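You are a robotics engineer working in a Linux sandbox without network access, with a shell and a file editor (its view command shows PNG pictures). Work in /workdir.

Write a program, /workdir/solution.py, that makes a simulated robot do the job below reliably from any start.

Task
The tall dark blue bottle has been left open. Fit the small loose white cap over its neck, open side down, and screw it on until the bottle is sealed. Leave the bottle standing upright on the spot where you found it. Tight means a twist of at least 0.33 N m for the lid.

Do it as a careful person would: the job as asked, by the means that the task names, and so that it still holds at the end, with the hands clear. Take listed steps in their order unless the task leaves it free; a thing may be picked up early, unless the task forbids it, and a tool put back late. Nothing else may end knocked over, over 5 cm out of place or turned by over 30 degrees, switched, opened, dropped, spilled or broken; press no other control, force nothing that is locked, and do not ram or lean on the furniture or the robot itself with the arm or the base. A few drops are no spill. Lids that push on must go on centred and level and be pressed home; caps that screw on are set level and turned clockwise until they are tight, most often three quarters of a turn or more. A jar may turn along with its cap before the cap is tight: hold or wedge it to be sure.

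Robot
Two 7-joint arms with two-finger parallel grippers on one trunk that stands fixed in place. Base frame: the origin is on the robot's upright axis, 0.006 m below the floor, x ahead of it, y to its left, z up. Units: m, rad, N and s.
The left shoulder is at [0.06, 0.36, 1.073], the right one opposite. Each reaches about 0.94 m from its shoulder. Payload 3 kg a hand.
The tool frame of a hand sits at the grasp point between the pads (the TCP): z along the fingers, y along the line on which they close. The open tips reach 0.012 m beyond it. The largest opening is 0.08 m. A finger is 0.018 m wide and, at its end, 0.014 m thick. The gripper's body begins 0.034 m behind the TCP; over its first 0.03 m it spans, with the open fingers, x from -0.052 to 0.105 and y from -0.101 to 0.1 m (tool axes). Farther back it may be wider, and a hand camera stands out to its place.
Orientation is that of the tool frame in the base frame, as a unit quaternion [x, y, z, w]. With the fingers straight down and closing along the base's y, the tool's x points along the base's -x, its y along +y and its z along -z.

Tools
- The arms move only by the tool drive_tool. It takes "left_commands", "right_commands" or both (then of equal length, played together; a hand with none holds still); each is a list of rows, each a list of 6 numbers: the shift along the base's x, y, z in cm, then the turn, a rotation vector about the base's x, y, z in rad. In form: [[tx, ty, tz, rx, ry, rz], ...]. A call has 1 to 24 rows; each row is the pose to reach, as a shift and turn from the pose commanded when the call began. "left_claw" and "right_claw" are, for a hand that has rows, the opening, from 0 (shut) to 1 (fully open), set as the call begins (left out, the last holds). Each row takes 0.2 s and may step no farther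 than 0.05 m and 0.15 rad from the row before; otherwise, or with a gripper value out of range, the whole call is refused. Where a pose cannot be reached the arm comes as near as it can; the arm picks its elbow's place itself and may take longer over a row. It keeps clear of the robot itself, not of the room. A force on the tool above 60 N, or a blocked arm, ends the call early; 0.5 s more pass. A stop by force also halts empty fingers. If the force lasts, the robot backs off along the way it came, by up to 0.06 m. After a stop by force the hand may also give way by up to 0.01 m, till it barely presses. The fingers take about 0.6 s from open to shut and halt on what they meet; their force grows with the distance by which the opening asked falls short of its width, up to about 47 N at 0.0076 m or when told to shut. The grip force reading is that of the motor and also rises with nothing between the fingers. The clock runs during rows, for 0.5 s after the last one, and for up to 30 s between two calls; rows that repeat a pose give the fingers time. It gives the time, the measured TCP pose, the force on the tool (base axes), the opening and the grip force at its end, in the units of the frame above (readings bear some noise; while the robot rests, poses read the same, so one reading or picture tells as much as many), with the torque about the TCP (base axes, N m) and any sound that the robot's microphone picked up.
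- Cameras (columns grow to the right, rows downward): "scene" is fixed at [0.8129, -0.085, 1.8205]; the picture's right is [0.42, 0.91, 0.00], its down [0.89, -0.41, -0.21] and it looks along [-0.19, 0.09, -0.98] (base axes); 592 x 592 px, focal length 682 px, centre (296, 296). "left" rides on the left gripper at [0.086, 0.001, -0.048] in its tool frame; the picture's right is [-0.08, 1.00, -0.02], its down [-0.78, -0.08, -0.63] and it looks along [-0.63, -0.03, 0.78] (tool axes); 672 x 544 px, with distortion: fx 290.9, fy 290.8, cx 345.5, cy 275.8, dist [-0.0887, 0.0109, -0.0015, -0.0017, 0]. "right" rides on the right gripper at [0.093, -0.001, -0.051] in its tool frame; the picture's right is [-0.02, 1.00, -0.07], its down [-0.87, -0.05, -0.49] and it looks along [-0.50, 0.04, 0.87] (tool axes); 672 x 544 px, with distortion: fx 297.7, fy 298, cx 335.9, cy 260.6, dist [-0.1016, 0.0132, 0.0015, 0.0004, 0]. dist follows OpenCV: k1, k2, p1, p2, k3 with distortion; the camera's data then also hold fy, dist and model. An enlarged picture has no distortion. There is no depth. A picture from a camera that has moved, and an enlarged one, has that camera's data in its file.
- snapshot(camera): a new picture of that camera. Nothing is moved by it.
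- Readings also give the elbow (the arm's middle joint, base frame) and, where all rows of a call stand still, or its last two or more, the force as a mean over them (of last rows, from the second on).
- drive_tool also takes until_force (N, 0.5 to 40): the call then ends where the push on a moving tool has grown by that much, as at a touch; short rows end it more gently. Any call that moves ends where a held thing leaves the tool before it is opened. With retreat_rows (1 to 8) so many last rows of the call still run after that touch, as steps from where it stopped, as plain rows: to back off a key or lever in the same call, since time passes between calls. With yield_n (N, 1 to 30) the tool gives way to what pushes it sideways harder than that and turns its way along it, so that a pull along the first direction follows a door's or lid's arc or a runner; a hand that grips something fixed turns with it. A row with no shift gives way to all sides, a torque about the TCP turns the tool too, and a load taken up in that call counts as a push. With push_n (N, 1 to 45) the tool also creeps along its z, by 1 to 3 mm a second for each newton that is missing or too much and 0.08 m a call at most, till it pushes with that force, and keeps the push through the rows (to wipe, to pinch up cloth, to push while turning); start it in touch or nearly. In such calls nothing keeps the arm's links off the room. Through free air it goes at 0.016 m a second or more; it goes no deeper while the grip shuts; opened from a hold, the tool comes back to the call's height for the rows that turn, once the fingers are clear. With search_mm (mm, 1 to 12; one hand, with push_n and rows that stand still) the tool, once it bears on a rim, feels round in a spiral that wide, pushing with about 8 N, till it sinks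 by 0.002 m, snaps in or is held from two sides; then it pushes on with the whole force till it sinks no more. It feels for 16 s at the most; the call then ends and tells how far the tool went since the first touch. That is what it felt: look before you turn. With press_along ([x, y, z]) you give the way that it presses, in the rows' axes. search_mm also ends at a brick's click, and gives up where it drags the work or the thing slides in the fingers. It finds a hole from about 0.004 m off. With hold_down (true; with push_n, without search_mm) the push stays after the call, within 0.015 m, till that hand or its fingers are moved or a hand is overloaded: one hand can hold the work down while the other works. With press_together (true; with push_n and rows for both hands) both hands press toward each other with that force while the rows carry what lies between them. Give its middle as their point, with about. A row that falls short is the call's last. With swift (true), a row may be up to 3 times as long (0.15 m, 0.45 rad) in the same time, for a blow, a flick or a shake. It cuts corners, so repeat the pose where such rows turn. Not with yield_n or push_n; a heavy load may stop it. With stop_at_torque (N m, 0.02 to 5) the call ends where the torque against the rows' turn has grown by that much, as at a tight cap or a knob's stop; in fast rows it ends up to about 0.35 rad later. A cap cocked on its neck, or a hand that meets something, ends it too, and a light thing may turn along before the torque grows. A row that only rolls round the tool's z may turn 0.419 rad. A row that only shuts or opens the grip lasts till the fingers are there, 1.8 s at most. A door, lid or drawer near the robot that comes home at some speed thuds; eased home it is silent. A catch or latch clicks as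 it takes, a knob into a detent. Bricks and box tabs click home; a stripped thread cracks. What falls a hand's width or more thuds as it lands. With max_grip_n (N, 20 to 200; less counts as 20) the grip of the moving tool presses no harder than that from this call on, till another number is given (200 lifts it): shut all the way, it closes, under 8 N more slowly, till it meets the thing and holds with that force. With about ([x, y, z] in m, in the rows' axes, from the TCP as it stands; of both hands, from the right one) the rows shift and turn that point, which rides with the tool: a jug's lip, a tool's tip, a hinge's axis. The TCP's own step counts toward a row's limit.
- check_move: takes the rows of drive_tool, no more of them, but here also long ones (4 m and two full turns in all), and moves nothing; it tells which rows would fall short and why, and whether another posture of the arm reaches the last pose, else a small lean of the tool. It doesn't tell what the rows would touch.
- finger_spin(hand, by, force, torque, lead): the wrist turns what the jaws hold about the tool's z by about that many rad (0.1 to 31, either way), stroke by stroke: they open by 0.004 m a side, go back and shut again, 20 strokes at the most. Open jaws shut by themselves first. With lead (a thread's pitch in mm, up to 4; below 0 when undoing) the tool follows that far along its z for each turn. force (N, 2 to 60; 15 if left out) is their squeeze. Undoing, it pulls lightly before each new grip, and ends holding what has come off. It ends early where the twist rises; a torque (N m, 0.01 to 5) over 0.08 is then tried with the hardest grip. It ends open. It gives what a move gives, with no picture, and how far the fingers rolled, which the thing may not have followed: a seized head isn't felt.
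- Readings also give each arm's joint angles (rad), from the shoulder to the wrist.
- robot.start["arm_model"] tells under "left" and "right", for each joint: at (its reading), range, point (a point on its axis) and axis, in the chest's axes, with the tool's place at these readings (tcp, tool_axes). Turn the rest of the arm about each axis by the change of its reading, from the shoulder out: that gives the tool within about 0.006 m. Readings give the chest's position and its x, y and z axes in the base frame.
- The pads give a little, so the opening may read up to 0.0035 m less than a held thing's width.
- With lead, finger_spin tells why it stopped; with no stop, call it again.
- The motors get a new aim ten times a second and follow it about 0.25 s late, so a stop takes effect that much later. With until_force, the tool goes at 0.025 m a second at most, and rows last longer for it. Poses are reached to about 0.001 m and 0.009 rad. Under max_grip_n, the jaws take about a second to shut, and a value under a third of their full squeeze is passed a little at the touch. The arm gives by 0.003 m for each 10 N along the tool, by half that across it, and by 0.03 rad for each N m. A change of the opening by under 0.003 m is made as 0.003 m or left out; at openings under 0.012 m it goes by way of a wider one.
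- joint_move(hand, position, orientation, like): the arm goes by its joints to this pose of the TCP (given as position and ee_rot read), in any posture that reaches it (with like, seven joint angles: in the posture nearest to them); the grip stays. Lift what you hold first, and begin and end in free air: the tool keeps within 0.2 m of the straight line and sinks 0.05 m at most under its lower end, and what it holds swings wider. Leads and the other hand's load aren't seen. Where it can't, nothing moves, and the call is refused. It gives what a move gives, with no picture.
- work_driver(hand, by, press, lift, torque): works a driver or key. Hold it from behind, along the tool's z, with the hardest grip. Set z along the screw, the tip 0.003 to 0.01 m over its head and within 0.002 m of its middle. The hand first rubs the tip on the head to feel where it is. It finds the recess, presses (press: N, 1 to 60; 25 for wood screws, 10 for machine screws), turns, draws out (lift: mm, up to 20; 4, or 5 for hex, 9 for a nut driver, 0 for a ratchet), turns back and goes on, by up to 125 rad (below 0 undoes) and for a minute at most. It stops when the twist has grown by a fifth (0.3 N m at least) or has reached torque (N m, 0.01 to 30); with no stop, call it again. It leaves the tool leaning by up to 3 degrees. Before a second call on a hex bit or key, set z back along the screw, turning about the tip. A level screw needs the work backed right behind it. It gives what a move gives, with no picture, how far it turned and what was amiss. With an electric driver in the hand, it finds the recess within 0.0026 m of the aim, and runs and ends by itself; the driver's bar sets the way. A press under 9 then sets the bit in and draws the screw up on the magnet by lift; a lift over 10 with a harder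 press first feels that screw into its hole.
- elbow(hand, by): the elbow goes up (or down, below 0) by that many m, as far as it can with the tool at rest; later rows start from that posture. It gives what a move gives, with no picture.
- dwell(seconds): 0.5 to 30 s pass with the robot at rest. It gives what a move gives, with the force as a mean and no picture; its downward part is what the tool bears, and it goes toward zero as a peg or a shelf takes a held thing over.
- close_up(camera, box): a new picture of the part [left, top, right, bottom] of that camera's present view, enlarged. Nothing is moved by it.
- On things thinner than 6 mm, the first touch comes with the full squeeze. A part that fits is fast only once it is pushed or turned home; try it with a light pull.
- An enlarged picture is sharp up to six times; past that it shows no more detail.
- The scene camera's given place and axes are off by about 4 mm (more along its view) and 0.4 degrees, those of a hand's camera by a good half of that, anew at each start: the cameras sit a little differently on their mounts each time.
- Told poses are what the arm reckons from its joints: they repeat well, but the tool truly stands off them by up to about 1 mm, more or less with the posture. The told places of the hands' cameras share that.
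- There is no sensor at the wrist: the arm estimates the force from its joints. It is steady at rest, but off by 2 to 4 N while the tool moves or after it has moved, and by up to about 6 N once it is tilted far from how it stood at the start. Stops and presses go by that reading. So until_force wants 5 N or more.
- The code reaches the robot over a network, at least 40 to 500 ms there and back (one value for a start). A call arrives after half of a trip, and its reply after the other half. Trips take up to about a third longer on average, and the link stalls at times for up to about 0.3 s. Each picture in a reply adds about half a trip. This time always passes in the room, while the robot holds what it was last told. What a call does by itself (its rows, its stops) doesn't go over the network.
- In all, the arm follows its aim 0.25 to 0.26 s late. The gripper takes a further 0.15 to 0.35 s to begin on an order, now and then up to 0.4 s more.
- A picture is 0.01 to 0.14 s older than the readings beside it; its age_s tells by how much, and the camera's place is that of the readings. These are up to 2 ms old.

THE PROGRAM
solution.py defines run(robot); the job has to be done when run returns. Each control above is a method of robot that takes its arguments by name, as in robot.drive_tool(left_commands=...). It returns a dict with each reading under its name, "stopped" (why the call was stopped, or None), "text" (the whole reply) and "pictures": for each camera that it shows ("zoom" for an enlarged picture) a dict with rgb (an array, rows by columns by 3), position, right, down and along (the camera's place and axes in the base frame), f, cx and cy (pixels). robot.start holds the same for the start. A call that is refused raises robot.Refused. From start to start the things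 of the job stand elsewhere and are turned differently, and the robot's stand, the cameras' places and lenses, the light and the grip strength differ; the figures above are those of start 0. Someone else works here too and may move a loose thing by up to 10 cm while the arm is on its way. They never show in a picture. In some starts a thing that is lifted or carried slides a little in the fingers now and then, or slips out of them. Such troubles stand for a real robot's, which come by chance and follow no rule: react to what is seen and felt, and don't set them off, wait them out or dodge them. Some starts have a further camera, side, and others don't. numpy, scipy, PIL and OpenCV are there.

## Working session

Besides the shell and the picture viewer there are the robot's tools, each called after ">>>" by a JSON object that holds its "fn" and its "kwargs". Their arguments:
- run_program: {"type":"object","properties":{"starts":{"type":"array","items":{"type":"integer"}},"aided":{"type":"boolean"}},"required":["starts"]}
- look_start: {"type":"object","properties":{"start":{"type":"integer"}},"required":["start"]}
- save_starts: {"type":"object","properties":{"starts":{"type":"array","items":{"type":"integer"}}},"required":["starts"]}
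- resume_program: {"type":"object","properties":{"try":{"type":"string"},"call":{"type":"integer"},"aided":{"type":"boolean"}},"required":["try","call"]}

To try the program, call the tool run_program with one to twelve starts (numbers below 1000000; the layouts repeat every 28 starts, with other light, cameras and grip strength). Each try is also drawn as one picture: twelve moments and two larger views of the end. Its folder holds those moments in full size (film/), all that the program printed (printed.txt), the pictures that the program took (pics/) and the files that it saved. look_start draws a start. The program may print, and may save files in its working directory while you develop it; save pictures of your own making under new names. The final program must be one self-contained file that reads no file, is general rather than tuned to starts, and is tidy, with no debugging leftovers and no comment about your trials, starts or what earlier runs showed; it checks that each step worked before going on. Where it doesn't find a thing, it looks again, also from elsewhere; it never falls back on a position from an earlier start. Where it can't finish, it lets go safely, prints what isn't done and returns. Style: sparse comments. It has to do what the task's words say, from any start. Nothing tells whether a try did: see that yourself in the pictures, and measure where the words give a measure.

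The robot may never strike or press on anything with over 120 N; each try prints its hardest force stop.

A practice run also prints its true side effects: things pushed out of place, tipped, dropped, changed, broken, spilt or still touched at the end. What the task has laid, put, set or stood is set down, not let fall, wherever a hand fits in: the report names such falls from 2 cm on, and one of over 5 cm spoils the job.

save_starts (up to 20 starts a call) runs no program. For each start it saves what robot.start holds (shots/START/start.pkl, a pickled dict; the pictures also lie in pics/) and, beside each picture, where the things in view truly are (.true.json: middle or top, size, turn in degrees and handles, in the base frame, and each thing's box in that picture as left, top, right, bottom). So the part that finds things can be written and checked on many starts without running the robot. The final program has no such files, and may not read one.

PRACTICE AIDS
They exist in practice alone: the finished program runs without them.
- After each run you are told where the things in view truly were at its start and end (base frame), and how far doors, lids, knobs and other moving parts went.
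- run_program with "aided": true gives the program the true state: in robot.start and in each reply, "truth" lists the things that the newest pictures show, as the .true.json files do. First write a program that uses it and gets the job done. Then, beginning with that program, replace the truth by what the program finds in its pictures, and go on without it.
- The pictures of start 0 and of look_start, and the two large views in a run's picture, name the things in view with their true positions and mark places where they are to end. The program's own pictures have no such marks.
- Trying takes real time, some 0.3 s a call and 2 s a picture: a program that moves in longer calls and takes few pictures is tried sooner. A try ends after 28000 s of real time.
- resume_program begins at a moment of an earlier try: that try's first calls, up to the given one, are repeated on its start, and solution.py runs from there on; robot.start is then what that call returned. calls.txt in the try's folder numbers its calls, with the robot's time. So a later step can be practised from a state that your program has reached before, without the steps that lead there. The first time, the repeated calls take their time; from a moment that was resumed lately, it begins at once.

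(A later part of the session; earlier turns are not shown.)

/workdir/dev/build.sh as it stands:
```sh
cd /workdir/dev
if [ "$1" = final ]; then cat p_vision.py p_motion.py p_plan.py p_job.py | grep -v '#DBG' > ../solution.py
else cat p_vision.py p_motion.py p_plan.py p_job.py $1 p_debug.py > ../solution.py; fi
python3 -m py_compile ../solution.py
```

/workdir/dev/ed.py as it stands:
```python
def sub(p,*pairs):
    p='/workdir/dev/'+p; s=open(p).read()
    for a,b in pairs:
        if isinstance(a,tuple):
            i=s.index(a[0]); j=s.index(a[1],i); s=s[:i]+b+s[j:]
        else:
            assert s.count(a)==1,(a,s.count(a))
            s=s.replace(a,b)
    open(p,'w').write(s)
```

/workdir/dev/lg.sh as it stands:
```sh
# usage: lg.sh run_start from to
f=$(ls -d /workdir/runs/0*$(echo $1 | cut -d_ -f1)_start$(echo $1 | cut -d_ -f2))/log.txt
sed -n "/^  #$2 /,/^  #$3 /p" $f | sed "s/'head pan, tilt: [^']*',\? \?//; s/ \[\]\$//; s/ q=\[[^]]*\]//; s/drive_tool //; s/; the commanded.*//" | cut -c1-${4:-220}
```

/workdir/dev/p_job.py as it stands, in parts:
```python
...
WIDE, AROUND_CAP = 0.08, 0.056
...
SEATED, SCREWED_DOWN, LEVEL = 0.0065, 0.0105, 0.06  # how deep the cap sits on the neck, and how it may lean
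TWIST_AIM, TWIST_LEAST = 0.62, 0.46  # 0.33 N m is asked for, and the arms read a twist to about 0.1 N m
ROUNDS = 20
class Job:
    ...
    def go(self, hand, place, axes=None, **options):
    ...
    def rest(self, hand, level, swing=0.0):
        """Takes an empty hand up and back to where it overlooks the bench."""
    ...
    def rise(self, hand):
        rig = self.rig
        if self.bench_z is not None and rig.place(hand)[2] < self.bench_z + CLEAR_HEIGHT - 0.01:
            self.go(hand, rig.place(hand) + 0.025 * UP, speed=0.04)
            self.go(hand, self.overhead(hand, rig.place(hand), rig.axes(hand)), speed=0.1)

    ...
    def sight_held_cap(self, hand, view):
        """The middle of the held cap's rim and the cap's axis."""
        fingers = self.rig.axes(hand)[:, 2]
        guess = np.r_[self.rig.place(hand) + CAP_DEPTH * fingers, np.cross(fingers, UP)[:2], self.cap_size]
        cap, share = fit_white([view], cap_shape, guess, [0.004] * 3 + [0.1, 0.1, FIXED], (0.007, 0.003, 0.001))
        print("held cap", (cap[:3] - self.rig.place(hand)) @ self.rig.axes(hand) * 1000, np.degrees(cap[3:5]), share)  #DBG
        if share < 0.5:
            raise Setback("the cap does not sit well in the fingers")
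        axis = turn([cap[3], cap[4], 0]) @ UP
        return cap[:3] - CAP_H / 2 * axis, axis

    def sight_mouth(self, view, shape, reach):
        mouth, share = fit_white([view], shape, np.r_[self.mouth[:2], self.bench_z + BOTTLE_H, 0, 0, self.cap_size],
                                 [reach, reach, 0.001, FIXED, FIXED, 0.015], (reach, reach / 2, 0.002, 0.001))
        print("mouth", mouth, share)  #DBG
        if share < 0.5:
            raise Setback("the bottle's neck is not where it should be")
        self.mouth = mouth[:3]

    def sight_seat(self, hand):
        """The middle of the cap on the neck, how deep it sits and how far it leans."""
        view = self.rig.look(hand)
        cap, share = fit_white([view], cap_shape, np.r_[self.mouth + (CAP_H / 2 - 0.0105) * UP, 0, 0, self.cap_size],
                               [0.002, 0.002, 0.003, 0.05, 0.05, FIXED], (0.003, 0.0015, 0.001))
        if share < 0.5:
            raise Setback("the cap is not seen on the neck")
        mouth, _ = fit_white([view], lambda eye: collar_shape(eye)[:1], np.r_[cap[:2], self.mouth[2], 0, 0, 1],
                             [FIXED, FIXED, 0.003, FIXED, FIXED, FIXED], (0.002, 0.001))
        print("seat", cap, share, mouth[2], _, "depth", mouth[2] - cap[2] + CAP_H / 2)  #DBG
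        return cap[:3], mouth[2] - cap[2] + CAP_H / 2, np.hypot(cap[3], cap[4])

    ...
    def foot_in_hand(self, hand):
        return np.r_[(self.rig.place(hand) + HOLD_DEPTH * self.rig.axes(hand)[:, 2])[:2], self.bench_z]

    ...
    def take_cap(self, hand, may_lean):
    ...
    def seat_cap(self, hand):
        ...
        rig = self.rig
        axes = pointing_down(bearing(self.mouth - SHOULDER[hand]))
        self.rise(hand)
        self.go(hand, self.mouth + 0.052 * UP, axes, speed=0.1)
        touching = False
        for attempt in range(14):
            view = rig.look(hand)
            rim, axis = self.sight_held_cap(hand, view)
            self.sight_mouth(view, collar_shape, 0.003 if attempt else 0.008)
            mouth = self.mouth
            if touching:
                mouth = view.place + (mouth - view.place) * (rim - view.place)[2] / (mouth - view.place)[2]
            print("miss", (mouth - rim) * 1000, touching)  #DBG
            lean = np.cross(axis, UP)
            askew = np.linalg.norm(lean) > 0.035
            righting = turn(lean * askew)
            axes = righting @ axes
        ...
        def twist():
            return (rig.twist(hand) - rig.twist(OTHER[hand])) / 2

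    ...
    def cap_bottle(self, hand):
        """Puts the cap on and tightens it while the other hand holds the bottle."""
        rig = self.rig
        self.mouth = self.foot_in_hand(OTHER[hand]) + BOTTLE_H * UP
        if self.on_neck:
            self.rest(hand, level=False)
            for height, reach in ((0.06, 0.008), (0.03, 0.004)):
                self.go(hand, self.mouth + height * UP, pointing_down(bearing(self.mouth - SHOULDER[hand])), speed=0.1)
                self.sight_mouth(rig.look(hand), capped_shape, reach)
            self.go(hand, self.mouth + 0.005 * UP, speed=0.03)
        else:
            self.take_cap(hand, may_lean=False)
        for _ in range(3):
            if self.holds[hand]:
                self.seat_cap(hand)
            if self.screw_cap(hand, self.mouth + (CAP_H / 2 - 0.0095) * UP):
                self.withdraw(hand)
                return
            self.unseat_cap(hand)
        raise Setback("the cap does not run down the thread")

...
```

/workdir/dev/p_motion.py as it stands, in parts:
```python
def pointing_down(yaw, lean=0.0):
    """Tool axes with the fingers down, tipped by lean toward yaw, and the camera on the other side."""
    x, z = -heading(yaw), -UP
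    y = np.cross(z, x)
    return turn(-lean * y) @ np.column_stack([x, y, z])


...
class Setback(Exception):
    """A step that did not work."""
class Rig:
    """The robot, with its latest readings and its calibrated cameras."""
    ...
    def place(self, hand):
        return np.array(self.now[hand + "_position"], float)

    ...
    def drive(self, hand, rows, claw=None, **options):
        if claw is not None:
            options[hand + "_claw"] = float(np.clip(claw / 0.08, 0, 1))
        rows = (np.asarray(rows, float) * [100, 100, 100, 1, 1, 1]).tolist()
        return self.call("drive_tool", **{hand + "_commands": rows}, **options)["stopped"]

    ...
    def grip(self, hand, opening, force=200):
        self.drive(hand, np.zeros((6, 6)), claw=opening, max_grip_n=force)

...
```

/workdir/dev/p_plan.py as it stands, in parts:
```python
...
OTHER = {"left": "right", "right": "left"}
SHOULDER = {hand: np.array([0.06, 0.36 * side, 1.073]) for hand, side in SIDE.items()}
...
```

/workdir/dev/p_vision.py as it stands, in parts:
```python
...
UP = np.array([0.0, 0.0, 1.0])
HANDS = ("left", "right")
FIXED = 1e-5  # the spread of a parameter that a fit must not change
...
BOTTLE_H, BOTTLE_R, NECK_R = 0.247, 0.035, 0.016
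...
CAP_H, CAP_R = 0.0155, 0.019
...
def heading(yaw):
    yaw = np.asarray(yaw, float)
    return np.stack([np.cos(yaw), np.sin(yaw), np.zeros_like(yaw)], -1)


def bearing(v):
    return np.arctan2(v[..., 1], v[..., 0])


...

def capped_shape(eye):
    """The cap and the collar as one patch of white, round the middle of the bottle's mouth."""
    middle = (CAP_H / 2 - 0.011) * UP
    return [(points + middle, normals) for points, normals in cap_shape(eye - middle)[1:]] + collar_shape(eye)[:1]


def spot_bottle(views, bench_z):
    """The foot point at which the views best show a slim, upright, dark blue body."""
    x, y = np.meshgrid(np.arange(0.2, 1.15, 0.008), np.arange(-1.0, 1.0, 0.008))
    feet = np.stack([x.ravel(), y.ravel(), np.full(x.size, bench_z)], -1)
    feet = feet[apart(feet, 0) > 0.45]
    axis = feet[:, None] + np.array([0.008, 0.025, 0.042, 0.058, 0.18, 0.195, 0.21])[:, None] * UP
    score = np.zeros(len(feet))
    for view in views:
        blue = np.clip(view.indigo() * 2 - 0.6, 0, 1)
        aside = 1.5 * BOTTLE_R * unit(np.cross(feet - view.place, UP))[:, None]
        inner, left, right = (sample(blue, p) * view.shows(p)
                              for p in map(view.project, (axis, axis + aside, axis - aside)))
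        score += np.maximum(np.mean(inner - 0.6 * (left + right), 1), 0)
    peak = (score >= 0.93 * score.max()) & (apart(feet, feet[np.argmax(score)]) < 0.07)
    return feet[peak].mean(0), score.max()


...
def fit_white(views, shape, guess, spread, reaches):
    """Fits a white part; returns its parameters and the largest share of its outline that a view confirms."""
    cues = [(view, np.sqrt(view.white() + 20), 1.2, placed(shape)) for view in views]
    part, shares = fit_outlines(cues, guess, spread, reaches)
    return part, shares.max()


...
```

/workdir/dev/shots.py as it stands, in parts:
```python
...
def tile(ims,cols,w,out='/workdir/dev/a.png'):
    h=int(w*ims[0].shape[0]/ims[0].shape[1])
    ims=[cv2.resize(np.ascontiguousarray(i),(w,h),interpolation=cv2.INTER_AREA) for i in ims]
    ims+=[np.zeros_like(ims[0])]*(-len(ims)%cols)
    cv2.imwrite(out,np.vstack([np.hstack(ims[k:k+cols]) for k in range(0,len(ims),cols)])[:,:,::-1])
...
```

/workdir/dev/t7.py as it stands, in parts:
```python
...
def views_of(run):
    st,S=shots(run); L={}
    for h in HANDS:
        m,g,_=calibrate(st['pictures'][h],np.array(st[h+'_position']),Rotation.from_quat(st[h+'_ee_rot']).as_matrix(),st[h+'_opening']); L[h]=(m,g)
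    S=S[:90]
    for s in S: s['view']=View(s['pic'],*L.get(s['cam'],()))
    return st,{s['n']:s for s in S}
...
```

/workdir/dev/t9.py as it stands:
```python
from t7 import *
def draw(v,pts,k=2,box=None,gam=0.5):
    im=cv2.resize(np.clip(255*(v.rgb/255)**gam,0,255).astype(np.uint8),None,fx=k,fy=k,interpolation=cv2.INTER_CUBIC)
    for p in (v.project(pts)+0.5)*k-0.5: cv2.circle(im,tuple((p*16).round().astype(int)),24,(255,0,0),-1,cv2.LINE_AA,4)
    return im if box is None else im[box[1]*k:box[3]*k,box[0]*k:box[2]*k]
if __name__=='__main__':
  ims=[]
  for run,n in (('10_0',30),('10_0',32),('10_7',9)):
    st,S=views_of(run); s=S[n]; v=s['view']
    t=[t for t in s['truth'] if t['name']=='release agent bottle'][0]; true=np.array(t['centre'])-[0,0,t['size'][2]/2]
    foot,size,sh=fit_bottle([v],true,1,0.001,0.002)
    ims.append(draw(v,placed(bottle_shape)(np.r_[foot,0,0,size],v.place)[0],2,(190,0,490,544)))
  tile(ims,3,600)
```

```bash
cd /workdir; cat > dev/x_probe.py <<'E'


def run(robot):
    rig = Rig(robot)
    for k in range(30):
        rig.drive("right", np.outer([0.007, 0.015, 0.015, 0.015], [0, 0, 0, 0, 0, -1]))
        print("NOTE", k, round((rig.twist("right") - rig.twist("left")) / 2 - 0.37, 2), rig.twist("right"), rig.twist("left"), "heard" in rig.now["text"])
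    rig.grip("right", 0.06)
    print("NOTE", rig.twist("right"), rig.twist("left"))
E
sh dev/build.sh x_probe.py
```

```text
(no output)
```

>>> {"fn": "resume_program", "kwargs": {"try": "015_start111", "call": 125, "aided": true}}

```text
start 111: the program ran to its end; ended at 312 s after 34 calls; force stops 0; side effects: thinner bottle is still touched; picture: runs/020_start111/film.png
truly, at the start (base frame, m): release agent bottle middle [0.852, -0.043, 0.871], turned -77.0 degrees
truly, at the end (base frame, m): release agent bottle middle [0.769, -0.117, 0.871], turned -84.0 degrees
NOTE 0 -0.02 0.2 -0.51 False
NOTE 1 -0.03 0.19 -0.5 False
NOTE 2 0.01 0.24 -0.52 False
NOTE 3 0.0 0.23 -0.51 False
NOTE 4 -0.02 0.18 -0.52 False
NOTE 5 -0.05 0.1 -0.53 False
NOTE 6 -0.04 0.13 -0.52 False
NOTE 7 -0.03 0.16 -0.51 False
NOTE 8 -0.02 0.21 -0.5 False
NOTE 9 -0.01 0.21 -0.51 False
NOTE 10 -0.02 0.17 -0.53 False
NOTE 11 -0.02 0.19 -0.52 False
NOTE 12 -0.01 0.21 -0.52 False
NOTE 13 -0.02 0.21 -0.5 False
NOTE 14 -0.02 0.18 -0.53 False
NOTE 15 -0.07 0.12 -0.48 False
NOTE 16 -0.07 0.11 -0.5 False
NOTE 17 -0.07 0.08 -0.53 False
NOTE 18 -0.07 0.12 -0.49 False
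NOTE 19 -0.08 0.05 -0.52 False
NOTE 20 -0.05 0.11 -0.53 False
NOTE 21 -0.04 0.12 -0.54 False
NOTE 22 -0.08 0.05 -0.52 False
NOTE 23 -0.05 0.11 -0.53 False
NOTE 24 -0.03 0.15 -0.52 False
NOTE 25 -0.02 0.17 -0.52 False
NOTE 26 0.02 0.25 -0.52 False
NOTE 27 0.04 0.28 -0.53 False
NOTE 28 -0.02 0.18 -0.52 False
NOTE 29 -0.03 0.17 -0.51 False
NOTE 0.18 -0.53
cpu 0.6
```

```bash
cd /workdir; head -3 runs/020_start111/log.txt | cut -c1-170; sed -n 116,130p runs/015_start111/calls.txt; cat runs/020_start111/calls.txt | sed -n '1,3p;124,130p'; head -30 runs/020_start111/printed.txt | cut -c1-200 | head -5
```

```text
  #1 t=263.2 drive_tool  R [0.7718, -0.1198, 1.0079] F[0.7, 1.0, 0.3] T[-0.1, 0.15, 0.2] o=0.0 g=45.1 q=[0.2,0.7,0.2,1.1,-0.1,1.3,-0.2] 
NOTE 0 -0.02 0.2 -0.51 False
  #2 t=264.8 drive_tool  R [0.7718, -0.1198, 1.0079] F[0.6, 1.1, 0.7] T[-0.18, 0.09, 0.19] o=0.0 g=45.3 q=[0.2,0.7,0.2,1.1,-0.1,1.3,-0.2] 
116 239.9 s drive_tool
117 242.7 s drive_tool
118 244.5 s drive_tool
119 245.9 s drive_tool
120 246.2 s snapshot
121 248.9 s drive_tool
122 250.5 s drive_tool
123 252.1 s drive_tool
124 253.7 s drive_tool
125 255.3 s drive_tool
126 257.7 s drive_tool
127 258.0 s snapshot
128 260.6 s drive_tool
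129 262.6 s drive_tool
130 264.4 s drive_tool
1 3.2 s drive_tool
2 5.4 s drive_tool
3 7.0 s drive_tool
124 258.8 s drive_tool
125 260.4 s drive_tool
126 260.7 s snapshot
127 261.1 s snapshot
128 261.5 s snapshot
129 263.2 s drive_tool
130 264.8 s drive_tool
NOTE 0 -0.02 0.2 -0.51 False
NOTE 1 -0.03 0.19 -0.5 False
NOTE 2 0.01 0.24 -0.52 False
NOTE 3 0.0 0.23 -0.51 False
NOTE 4 -0.02 0.18 -0.52 False
```

```bash
cd /workdir; cat > dev/x_probe.py <<'E'


TWIST_AIM = 3.0
E
sh dev/build.sh x_probe.py
```

```text
(no output)
```

>>> {"fn": "run_program", "kwargs": {"starts": [111,107], "aided": true}}

```text
start 111: the program ran to its end; ended at 376 s after 195 calls; force stops 0; side effects: none; picture: runs/021_start111/film.png
truly, at the start (base frame, m): release agent bottle middle [0.852, -0.043, 0.871], turned -77.0 degrees
truly, at the end (base frame, m): release agent bottle middle [0.855, -0.047, 0.871], turned -80.0 degrees
NOTE in hand [ 0.0243 -5.3989 -1.4057] 0.7125
NOTE in hand [-0.     -3.3618  0.3724] 0.7375
NOTE in hand [-0.0009 -5.4624 -3.2952] 0.6625
NOTE in hand [ 0.      4.493  -1.3516] 0.7625
sunk 0.0091 3
NOTE stroke 200 [0.09 0.32 0.57 0.76 0.88 1.18 1.36 1.55 1.78 1.92 1.95 2.19 2.26 2.25 2.27 2.32 2.36 2.46 2.4  2.42 2.5  2.64 2.66 2.78] idle 0.41
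NOTE depth 11.8 lean 1.6
Done: the cap is tight and the bottle stands where it was found.
cpu 9.8

start 107: the program ran to its end; ended at 295 s after 151 calls; force stops 0; side effects: none; picture: runs/021_start107/film.png
truly, at the start (base frame, m): release agent bottle middle [0.655, 0.654, 0.869], turned 98.0 degrees
truly, at the end (base frame, m): release agent bottle middle [0.655, 0.654, 0.869], turned 97.0 degrees
sunk 0.009 1
NOTE stroke 200 [0.2  0.4  0.59 0.84 0.97 1.12 1.36 1.53 1.59 1.8  1.86 1.94 1.9  1.74 1.67 1.7  1.65 1.73 1.86 1.94 2.03 2.08 2.13 2.11] idle 0.12
NOTE depth 12.6 lean 0.3
Done: the cap is tight and the bottle stands where it was found.
cpu 5.9
```

```bash
cd /workdir; grep -B9 -A3 "NOTE in hand" runs/021_start111/log.txt | sed "s/ q=\[[^]]*\]//; s/drive_tool //" | cut -c1-170
```

```text
  #14 snap scene [([0.852, -0.043, 0.871], -77.0, 0)]
  #15 snap right [([0.852, -0.043, 0.871], -77.0, 0)]
  #16 snap left [([0.852, -0.043, 0.871], -77.0, 0)]
check cap [ 0.7365 -0.0652  0.7544] 0.9865710761989802 ('right',)
  #17 t=31.0  L [0.8487, -0.0406, 0.861] F[1.7, 3.4, -6.6] T[0.14, 0.17, -0.7] o=0.0689 g=66.6 
  #18 t=35.0 {'until_force': 8} L [0.8667, 0.0224, 0.8605] F[1.2, 3.6, -5.2] T[0.09, 0.24, -0.54] o=0.0689 g=67.0 
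  #19 t=39.1 {'until_force': 6} L [0.8667, 0.0229, 0.8472] F[0.9, 5.7, -3.5] T[0.19, 0.22, -0.53] o=0.0689 g=67.0 ["stopped in row 16 (left hand): the force on the tool c
  #20 t=41.5 {'max_grip_n': 200, 'left_claw': 1.0} L [0.8665, 0.0225, 0.8472] F[0.1, 4.2, 0.3] T[0.12, 0.32, -0.62] o=0.0797 g=0.1 
  #21 snap left [([0.873, 0.025, 0.871], -75.0, 0)]
NOTE in hand [ 0.0243 -5.3989 -1.4057] 0.7125
  #22 t=43.8  L [0.8693, 0.0281, 0.8467] F[-0.3, 3.7, -0.4] T[0.06, 0.19, -0.56] o=0.0797 g=0.1 
  #23 snap left [([0.874, 0.025, 0.871], -73.0, 0)]
NOTE in hand [-0.     -3.3618  0.3724] 0.7375
  #24 t=45.9  L [0.8713, 0.0301, 0.8468] F[0.2, 2.5, -1.0] T[-0.01, 0.09, -0.37] o=0.0799 g=0.2 
  #25 snap left [([0.874, 0.024, 0.871], -72.0, 0)]
in hand [0.     2.6344 1.234 ] 0.7625
--
  #80 snap right [([0.869, 0.018, 0.871], -73.0, 0)]
  #81 snap left [([0.869, 0.018, 0.871], -73.0, 0)]
check cap [ 0.7704 -0.3182  0.7553] 2.9706553491233527 ('scene', 'right', 'left')
  #82 t=151.1  L [0.8651, 0.0206, 0.8613] F[0.5, 4.6, -7.2] T[0.01, 0.25, -0.54] o=0.0689 g=66.6 
  #83 t=155.7 {'until_force': 8} L [0.8164, -0.0487, 0.8617] F[0.9, 4.4, -6.7] T[0.22, 0.2, -0.55] o=0.0689 g=66.5 
  #84 t=160.3 {'until_force': 8} L [0.7675, -0.1159, 0.8611] F[3.7, 5.8, -6.2] T[0.23, 0.11, -0.89] o=0.0689 g=67.3 
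  #85 t=164.3 {'until_force': 6} L [0.7665, -0.1159, 0.8475] F[3.0, 3.8, -3.8] T[0.18, 0.06, -0.59] o=0.0689 g=66.4 ["stopped in row 16 (left hand): the force on the tool
  #86 t=166.7 {'max_grip_n': 200, 'left_claw': 1.0} L [0.7665, -0.1159, 0.8475] F[1.8, 4.7, -0.6] T[0.18, 0.13, -0.6] o=0.0799 g=0.0 
  #87 snap left [([0.772, -0.114, 0.871], -89.0, 0)]
NOTE in hand [-0.0009 -5.4624 -3.2952] 0.6625
  #88 t=169.2  L [0.7692, -0.1098, 0.8469] F[1.7, 4.2, -0.1] T[0.15, 0.21, -0.63] o=0.0799 g=0.0 
  #89 snap left [([0.772, -0.114, 0.871], -89.0, 0)]
in hand [0.     0.3669 0.0361] 0.7
  #90 t=171.1  L [0.7691, -0.1097, 0.8479] F[2.1, 4.2, -0.4] T[0.1, 0.21, -0.67] o=0.0799 g=0.1 
  #91 t=173.6 {'max_grip_n': 200, 'left_claw': 0.0} L [0.7688, -0.1099, 0.8479] F[1.7, 5.2, -0.4] T[0.06, 0.21, -0.66] o=0.0684 g=66.7 
  #92 t=175.5  L [0.7688, -0.1101, 0.8617] F[1.5, 4.7, -8.2] T[-0.02, 0.05, -0.5] o=0.0684 g=66.9 
  #93 t=177.3 {'until_force': 8} L [0.7673, -0.1165, 0.8613] F[2.2, 4.6, -6.8] T[0.15, 0.25, -0.42] o=0.0684 g=66.5 
  #94 t=181.2 {'until_force': 6} L [0.7677, -0.1159, 0.8478] F[1.9, 4.8, -4.0] T[0.19, 0.23, -0.25] o=0.0682 g=67.4 ["stopped in row 16 (left hand): the force on the tool
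  #95 t=183.8 {'max_grip_n': 200, 'left_claw': 1.0} L [0.7675, -0.1161, 0.8478] F[1.7, 4.9, -0.3] T[0.2, 0.23, -0.29] o=0.0799 g=0.0 
  #96 snap left [([0.767, -0.121, 0.871], -87.0, 0)]
NOTE in hand [ 0.      4.493  -1.3516] 0.7625
  #97 t=186.1  L [0.7632, -0.1176, 0.8479] F[3.4, 4.3, -0.6] T[0.29, 0.21, -0.41] o=0.0799 g=0.1 
  #98 snap left [([0.767, -0.121, 0.871], -87.0, 0)]
in hand [0.     0.0259 0.3972] 0.7625
```

```bash
cd /workdir; python3 - <<'E'
import sys; sys.path.insert(0,'dev')
from ed import sub
sub('p_vision.py',(('def capped_shape(','def spot_bottle('),''))
sub('p_job.py',
("TWIST_AIM, TWIST_LEAST = 0.62, 0.46","TWIST_AIM, TWIST_LEAST = 0.68, 0.46"),
(("        cap, share = fit_white([view], cap_shape, np.r_[self.mouth + (CAP_H / 2 - 0.0105)","        if share < 0.5:\n            raise Setback(\"the cap is not seen"),
'''
        def fit(depth, slack):
            return fit_white([view], cap_shape, np.r_[self.mouth + (CAP_H / 2 - depth) * UP, 0, 0, self.cap_size],
                             slack * np.array([0.002, 0.002, 0.003, 0.05, 0.05, FIXED]),
                             (0.003 * slack, 0.0015 * slack, 0.001))

        cap, share = fit(SCREWED_DOWN, 1)
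        if share < 0.65:
            cap, share = max((cap, share), fit(SEATED, 2), fit(0.002, 3), key=lambda found: found[1])
            print("NOTE wide", cap, share)  #DBG
'''),
('''    def sight_mouth(self, view, shape, reach):
        mouth, share = fit_white([view], shape, np.r_[self.mouth[:2], self.bench_z + BOTTLE_H, 0, 0, self.cap_size],
                                 [reach, reach, 0.001, FIXED, FIXED, 0.015], (reach, reach / 2, 0.002, 0.001))
''','''    def sight_mouth(self, view, reach):
        guess = np.r_[self.mouth[:2], self.bench_z + BOTTLE_H, 0, 0, self.cap_size]
        mouth, share = fit_white([view], collar_shape, guess, [reach, reach, 0.001, FIXED, FIXED, 0.015],
                                 (reach, reach / 2, 0.002, 0.001))
'''),
("self.sight_mouth(view, collar_shape, 0.003","self.sight_mouth(view, 0.003"),
(("        rig = self.rig\n        self.mouth = self.foot_in_hand","        else:\n            self.take_cap(hand, may_lean=False)"),
'''        self.mouth = self.foot_in_hand(OTHER[hand]) + BOTTLE_H * UP
        if self.on_neck:
            self.rest(hand, level=False)
            self.go(hand, self.mouth + 0.06 * UP, pointing_down(bearing(self.mouth - SHOULDER[hand])), speed=0.1)
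            self.go(hand, self.mouth + 0.005 * UP, speed=0.03)
'''))
E
cat > dev/x_drop.py <<'E'


_sm = Job.sight_mouth
def sight_mouth(self, *a):
    _sm(self, *a)
    self.n = getattr(self, "n", 0) + 1
    hand = [h for h in HANDS if self.holds[h] == "cap"][0]
    if self.n == 2:
        rng = np.random.default_rng(int(self.mouth[0] * 1e6))
        d = heading(rng.uniform(0, 6.28)) * rng.uniform(0.002, 0.005)
        print("NOTE offset", d)
        self.go(hand, self.rig.place(hand) + d)
        self.rig.grip(hand, WIDE)
        raise Setback("injected")
Job.sight_mouth = sight_mouth
ROUNDS = 4
E
sh dev/build.sh x_drop.py; grep -n "def sight_seat" -A24 dev/p_job.py
```

```text
166:    def sight_seat(self, hand):
167-        """The middle of the cap on the neck, how deep it sits and how far it leans."""
168-        view = self.rig.look(hand)
169-
170-        def fit(depth, slack):
171-            return fit_white([view], cap_shape, np.r_[self.mouth + (CAP_H / 2 - depth) * UP, 0, 0, self.cap_size],
172-                             slack * np.array([0.002, 0.002, 0.003, 0.05, 0.05, FIXED]),
173-                             (0.003 * slack, 0.0015 * slack, 0.001))
174-
175-        cap, share = fit(SCREWED_DOWN, 1)
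176-        if share < 0.65:
177-            cap, share = max((cap, share), fit(SEATED, 2), fit(0.002, 3), key=lambda found: found[1])
178-            print("NOTE wide", cap, share)  #DBG
179-        if share < 0.5:
180-            raise Setback("the cap is not seen on the neck")
181-        mouth, _ = fit_white([view], lambda eye: collar_shape(eye)[:1], np.r_[cap[:2], self.mouth[2], 0, 0, 1],
182-                             [FIXED, FIXED, 0.003, FIXED, FIXED, FIXED], (0.002, 0.001))
183-        print("seat", cap, share, mouth[2], _, "depth", mouth[2] - cap[2] + CAP_H / 2)  #DBG
184-        return cap[:3], mouth[2] - cap[2] + CAP_H / 2, np.hypot(cap[3], cap[4])
185-
186-    # The bottle
187-
188-    def bottle_pose(self, foot, yaw, back=0.0, up=0.0):
189-        place = np.r_[foot[:2], self.bench_z + HOLD_HEIGHT + up] - (HOLD_DEPTH + back) * heading(yaw)
190-        return place, pointing_level(yaw)
```

>>> {"fn": "run_program", "kwargs": {"starts": [29,31,34,35,36,37], "aided": true}}

```text
start 29: the program ran to its end; ended at 274 s after 128 calls; force stops 0; side effects: none; picture: runs/022_start29/film.png
truly, at the start (base frame, m): release agent bottle middle [0.866, 0.015, 0.877], turned 136.0 degrees
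truly, at the end (base frame, m): release agent bottle middle [0.867, 0.016, 0.877], turned 136.0 degrees
NOTE offset [-0.0011 -0.0017  0.    ]
Setback: injected
NOTE stroke 200 [0.08 0.3  0.49 0.63 0.87] idle 0.04
NOTE depth 11.7 lean 1.3
Done: the cap is tight and the bottle stands where it was found.
cpu 6.6

start 31: the program ran to its end; ended at 332 s after 187 calls; force stops 0; side effects: none; picture: runs/022_start31/film.png
truly, at the start (base frame, m): release agent bottle middle [0.74, -0.197, 0.861], turned -93.0 degrees
truly, at the end (base frame, m): release agent bottle middle [0.741, -0.196, 0.861], turned -101.0 degrees
NOTE in hand [-0.0127 -3.3004 -5.4547] 0.475
NOTE offset [ 0.0021 -0.003   0.    ]
Setback: injected
NOTE stroke 200 [0.24 0.42 0.68 0.82] idle -0.0
NOTE depth 12.1 lean 0.2
Not done: the bottle is not back on its spot.
cpu 11.3

start 34: the program ran to its end; ended at 327 s after 187 calls; force stops 0; side effects: none; picture: runs/022_start34/film.png
truly, at the start (base frame, m): release agent bottle middle [0.848, 0.046, 0.862], turned -25.0 degrees
truly, at the end (base frame, m): release agent bottle middle [0.848, 0.046, 0.862], turned -24.0 degrees
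NOTE offset [0.0042 0.0011 0.    ]
Setback: injected
NOTE wide [ 0.6825  0.103   0.9888 -0.0355  0.1698  0.9948] 0.4
Setback: the cap is not seen on the neck
NOTE wide [ 0.6839  0.1041  0.9884 -0.0305  0.1722  0.9948] 0.46
Setback: the cap is not seen on the neck
NOTE wide [ 0.6816  0.102   0.9889 -0.0205  0.1553  0.9948] 0.46
Setback: the cap is not seen on the neck
Not done: the bottle is not sealed.
cpu 10.8

start 35: the program ran to its end; ended at 364 s after 191 calls; force stops 0; side effects: none; picture: runs/022_start35/film.png
truly, at the start (base frame, m): release agent bottle middle [0.9, 0.051, 0.867], turned 92.0 degrees
truly, at the end (base frame, m): release agent bottle middle [0.9, 0.05, 0.867], turned 93.0 degrees
NOTE offset [-0.0021  0.0041  0.    ]
Setback: injected
NOTE wide [ 0.7191  0.0313  0.9941 -0.4469 -0.0696  0.9921] 0.96
NOTE wide [0.7231 0.0235 1.0009 0.2968 0.29   0.9921] 0.68
Setback: the fingers missed the cap
NOTE wide [0.7292 0.0243 0.9914 0.1109 0.2691 0.9921] 0.18
Setback: the cap is not seen on the neck
NOTE wide [0.7231 0.024  0.9888 0.345  0.0552 0.9921] 0.24
Setback: the cap is not seen on the neck
Not done: the bottle is not sealed.
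cpu 11.9

start 36: the program ran to its end; ended at 290 s after 153 calls; force stops 0; side effects: none; picture: runs/022_start36/film.png
truly, at the start (base frame, m): release agent bottle middle [0.823, -0.138, 0.863], turned 86.0 degrees
truly, at the end (base frame, m): release agent bottle middle [0.822, -0.137, 0.863], turned 85.0 degrees
  #29 joint_move REFUSED it found no way there; nothing moved
Setback: it found no way there; nothing moved
NOTE offset [ 0.0038 -0.003   0.    ]
Setback: injected
NOTE wide [ 0.6907 -0.0345  0.9863  0.0254 -0.1979  0.9988] 0.44
Setback: the cap is not seen on the neck
Not done: the bottle is not sealed.
cpu 11.4

start 37: the program ran to its end; ended at 429 s after 207 calls; force stops 0; side effects: none; picture: runs/022_start37/film.png
truly, at the start (base frame, m): release agent bottle middle [0.811, -0.083, 0.872], turned 13.0 degrees
truly, at the end (base frame, m): release agent bottle middle [0.812, -0.084, 0.872], turned 9.0 degrees
NOTE in hand [-0.      3.4191  1.9881] 0.35
NOTE offset [-0.0013  0.0033  0.    ]
Setback: injected
NOTE wide [ 0.7233  0.0116  0.9972 -0.3887 -0.2493  1.0048] 0.8
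Setback: the cap is stuck askew
NOTE stroke 200 [0.18 0.31 0.4  0.64 0.8 ] idle 0.14
NOTE depth 12.0 lean 0.8
Not done: the bottle is not back on its spot.
cpu 14.7
```

```bash
cd /workdir; cat > dev/t24.py <<'E'
from t9 import *
ims=[]
for run in sys.argv[1:]:
    st,S=views_of(run)
    ns=[n for n,s in S.items() if 'sight_seat' in s['who']]
    for n in ns[:4 if run in('22_35',) else 2 if run=='22_37' else 1]:
        v=S[n]['view']
        ims.append(cv2.putText(np.ascontiguousarray(np.clip(v.rgb,0,255).astype(np.uint8)[170:490,176:496]),f'{run} {n}',(5,20),0,.6,(255,255,0),2))
tile(ims,4,450)
E
cd dev; python3 t24.py 22_35 22_34 22_36 22_37; cd ..; sh dev/lg.sh 22_36 26 36 300; grep "#2[5-9] \|#3[0-9] " runs/022_start36/log.txt | grep -o "#[0-9]* \|[LR] \[[^]]*\]\|q=.*\]" | tr '\n' ' '; grep -A12 "NOTE wide" runs/022_start37/log.txt | cut -c1-220 | head -14;  grep -A8 "NOTE wide" runs/022_start35/log.txt | cut -c1-220 | head -10
```

```text
  #26 snap right [([0.823, -0.138, 0.863], 86.0, 0)]
  #27 snap left [([0.823, -0.138, 0.863], 86.0, 0)]
recognise [ 0.8216 -0.1386  0.7398] 1.0 [0.7279 0.1586 0.7471] 2.992639092299367 ('left', 'right')
Plan(cost=np.float64(-0.13861865557843214), capper='left', mover='right', work_spot=array([ 0.7   , -0.03  ,  0.7389]), cap_spot=None, side_spot=None)
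  #28 t=52.6  R [0.5157, -0.2985, 1.1829] F[0.5, -1.0, -0.6] T[0.04, 0.07, 0.14] o=0.08 g=0.1 
  #29 joint_move REFUSED it found no way there; nothing moved
Setback: it found no way there; nothing moved
  #30 snap scene [([0.823, -0.138, 0.863], 86.0, 0)]
  #31 snap right [([0.823, -0.138, 0.863], 86.0, 0)]
  #32 snap left [([0.823, -0.138, 0.863], 86.0, 0)]
  #33 t=55.7  L [0.4785, 0.1686, 1.1834] F[0.7, -1.1, 1.3] T[0.28, 0.01, -0.12] o=0.08 g=0.0 
  #34 t=57.1  R [0.5159, -0.2993, 1.1833] F[0.9, -0.6, -0.7] T[0.08, 0.01, -0.07] o=0.08 g=0.1 
  #35 t=58.5  L [0.4781, 0.1685, 1.1832] F[0.8, -0.8, 1.1] T[0.33, -0.01, -0.22] o=0.08 g=0.1 
  #36 t=60.0  R [0.5159, -0.2989, 1.183] F[1.5, -1.3, -2.6] T[0.25, 0.09, -0.12] o=0.08 g=0.1 
#25  #26  #27  #28  R [0.5157, -0.2985, 1.1829] q=[0.1,-0.3,0.0,2.1,0.0,1.3,-0.2] #29  #30  #31  #32  #33  L [0.4785, 0.1686, 1.1834] q=[0.1,-0.3,0.3,2.1,0.1,1.3,-0.2] #34  R [0.5159, -0.2993, 1.1833] q=[0.1,-0.3,0.0,2.1,0.0,1.3,-0.2] #35  L [0.4781, 0.1685, 1.1832] q=[0.1,-0.3,0.3,2.1,0.1,1.3,-0.2] #36  R [0.5159, -0.2989, 1.183] q=[0.1,-0.3,0.0,2.1,0.0,1.3,-0.2] #37  #38  #39  NOTE wide [ 0.7233  0.0116  0.9972 -0.3887 -0.2493  1.0048] 0.8
seat [ 0.7233  0.0116  0.9972 -0.3887 -0.2493  1.0048] 0.8 0.9953374351775869 0.1 depth 0.00593427749462757
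  #112 t=240.0 finger_spin {'by': -7.0, 'force': 20, 'lead': -3.8, 'torque': 1.5} L [0.7237, 0.007, 1.0041] F[-0.3, -1.0, 1.1] T[-0.11, 0.06, -0.09] o=0.06 g=0.1 q=[0.4,0.7,0.2,1.2,-0.1,1.3,0.1] ['fingers rolled: -1.641'
  #113 snap left [([0.723, 0.008, 0.872], 18.0, 0)]
seat [ 0.725   0.0071  0.9939 -0.0124 -0.0088  1.0048] 0.96 0.9952464385130523 0.9 depth 0.009096899244841992
  #114 t=242.0 drive_tool {'left_claw': 0.7} L [0.725, 0.0063, 1.0011] F[-1.6, 0.6, 2.4] T[-0.17, -0.02, 0.03] o=0.056 g=0.1 q=[0.4,0.7,0.2,1.1,-0.1,1.2,0.1] 
  #115 t=245.5 drive_tool {'max_grip_n': 20, 'left_claw': 0.0} L [0.7255, 0.0064, 1.0009] F[-0.8, 1.3, 1.5] T[-0.36, 0.17, -0.18] o=0.0366 g=17.1 q=[0.4,0.7,0.2,1.1,-0.1,1.2,0.1] 
  #116 t=247.4 drive_tool {'until_force': 12} L [0.7267, 0.0061, 1.0097] F[-0.9, 0.6, 8.8] T[0.19, -0.12, -0.01] o=0.0368 g=17.9 q=[0.4,0.7,0.2,1.1,-0.1,1.3,0.1] ["stopped in row 6 (left hand): the force on the tool chan
Setback: the cap is stuck askew
  #117 snap scene [([0.724, 0.008, 0.872], 18.0, 0)]
  #118 snap right [([0.724, 0.008, 0.872], 18.0, 0)]
  #119 snap left [([0.724, 0.008, 0.872], 18.0, 0)]
  #120 snap side [([0.724, 0.008, 0.872], 18.0, 0)]
NOTE wide [ 0.7191  0.0313  0.9941 -0.4469 -0.0696  0.9921] 0.96
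seat [ 0.7191  0.0313  0.9941 -0.4469 -0.0696  0.9921] 0.96 0.9915681059511258 0.1 depth 0.005180085070898809
  #76 t=151.5 finger_spin {'by': -7.0, 'force': 20, 'lead': -3.8, 'torque': 1.5} L [0.7236, 0.0261, 1.0063] F[1.3, 0.1, 1.9] T[0.04, -0.01, 0.2] o=0.0393 g=18.2 q=[0.7,0.7,-0.4,1.2,0.2,1.3,1.8] ['fingers rolled: -4.014',
  #77 snap left [([0.72, 0.028, 0.868], 87.0, 0)]
NOTE wide [0.7231 0.0235 1.0009 0.2968 0.29   0.9921] 0.68
seat [0.7231 0.0235 1.0009 0.2968 0.29   0.9921] 0.68 0.9945388407277859 0.23333333333333334 depth 0.0013928851548543272
  #78 t=153.3 drive_tool {'left_claw': 0.7} L [0.7225, 0.0243, 1.0084] F[0.1, 0.4, 1.8] T[0.09, 0.03, 0.1] o=0.056 g=0.0 q=[0.7,0.7,-0.4,1.2,0.2,1.3,1.8] 
  #79 t=159.9 drive_tool {'max_grip_n': 20, 'left_claw': 0.0} L [0.722, 0.0231, 1.0142] F[-3.5, 0.3, 12.2] T[0.11, -0.02, -0.01] o=0.0192 g=17.8 q=[0.7,0.7,-0.4,1.2,0.2,1.3,1.8] 
Setback: the fingers missed the cap
  #80 snap scene [([0.722, 0.028, 0.868], 87.0, 1)]
```

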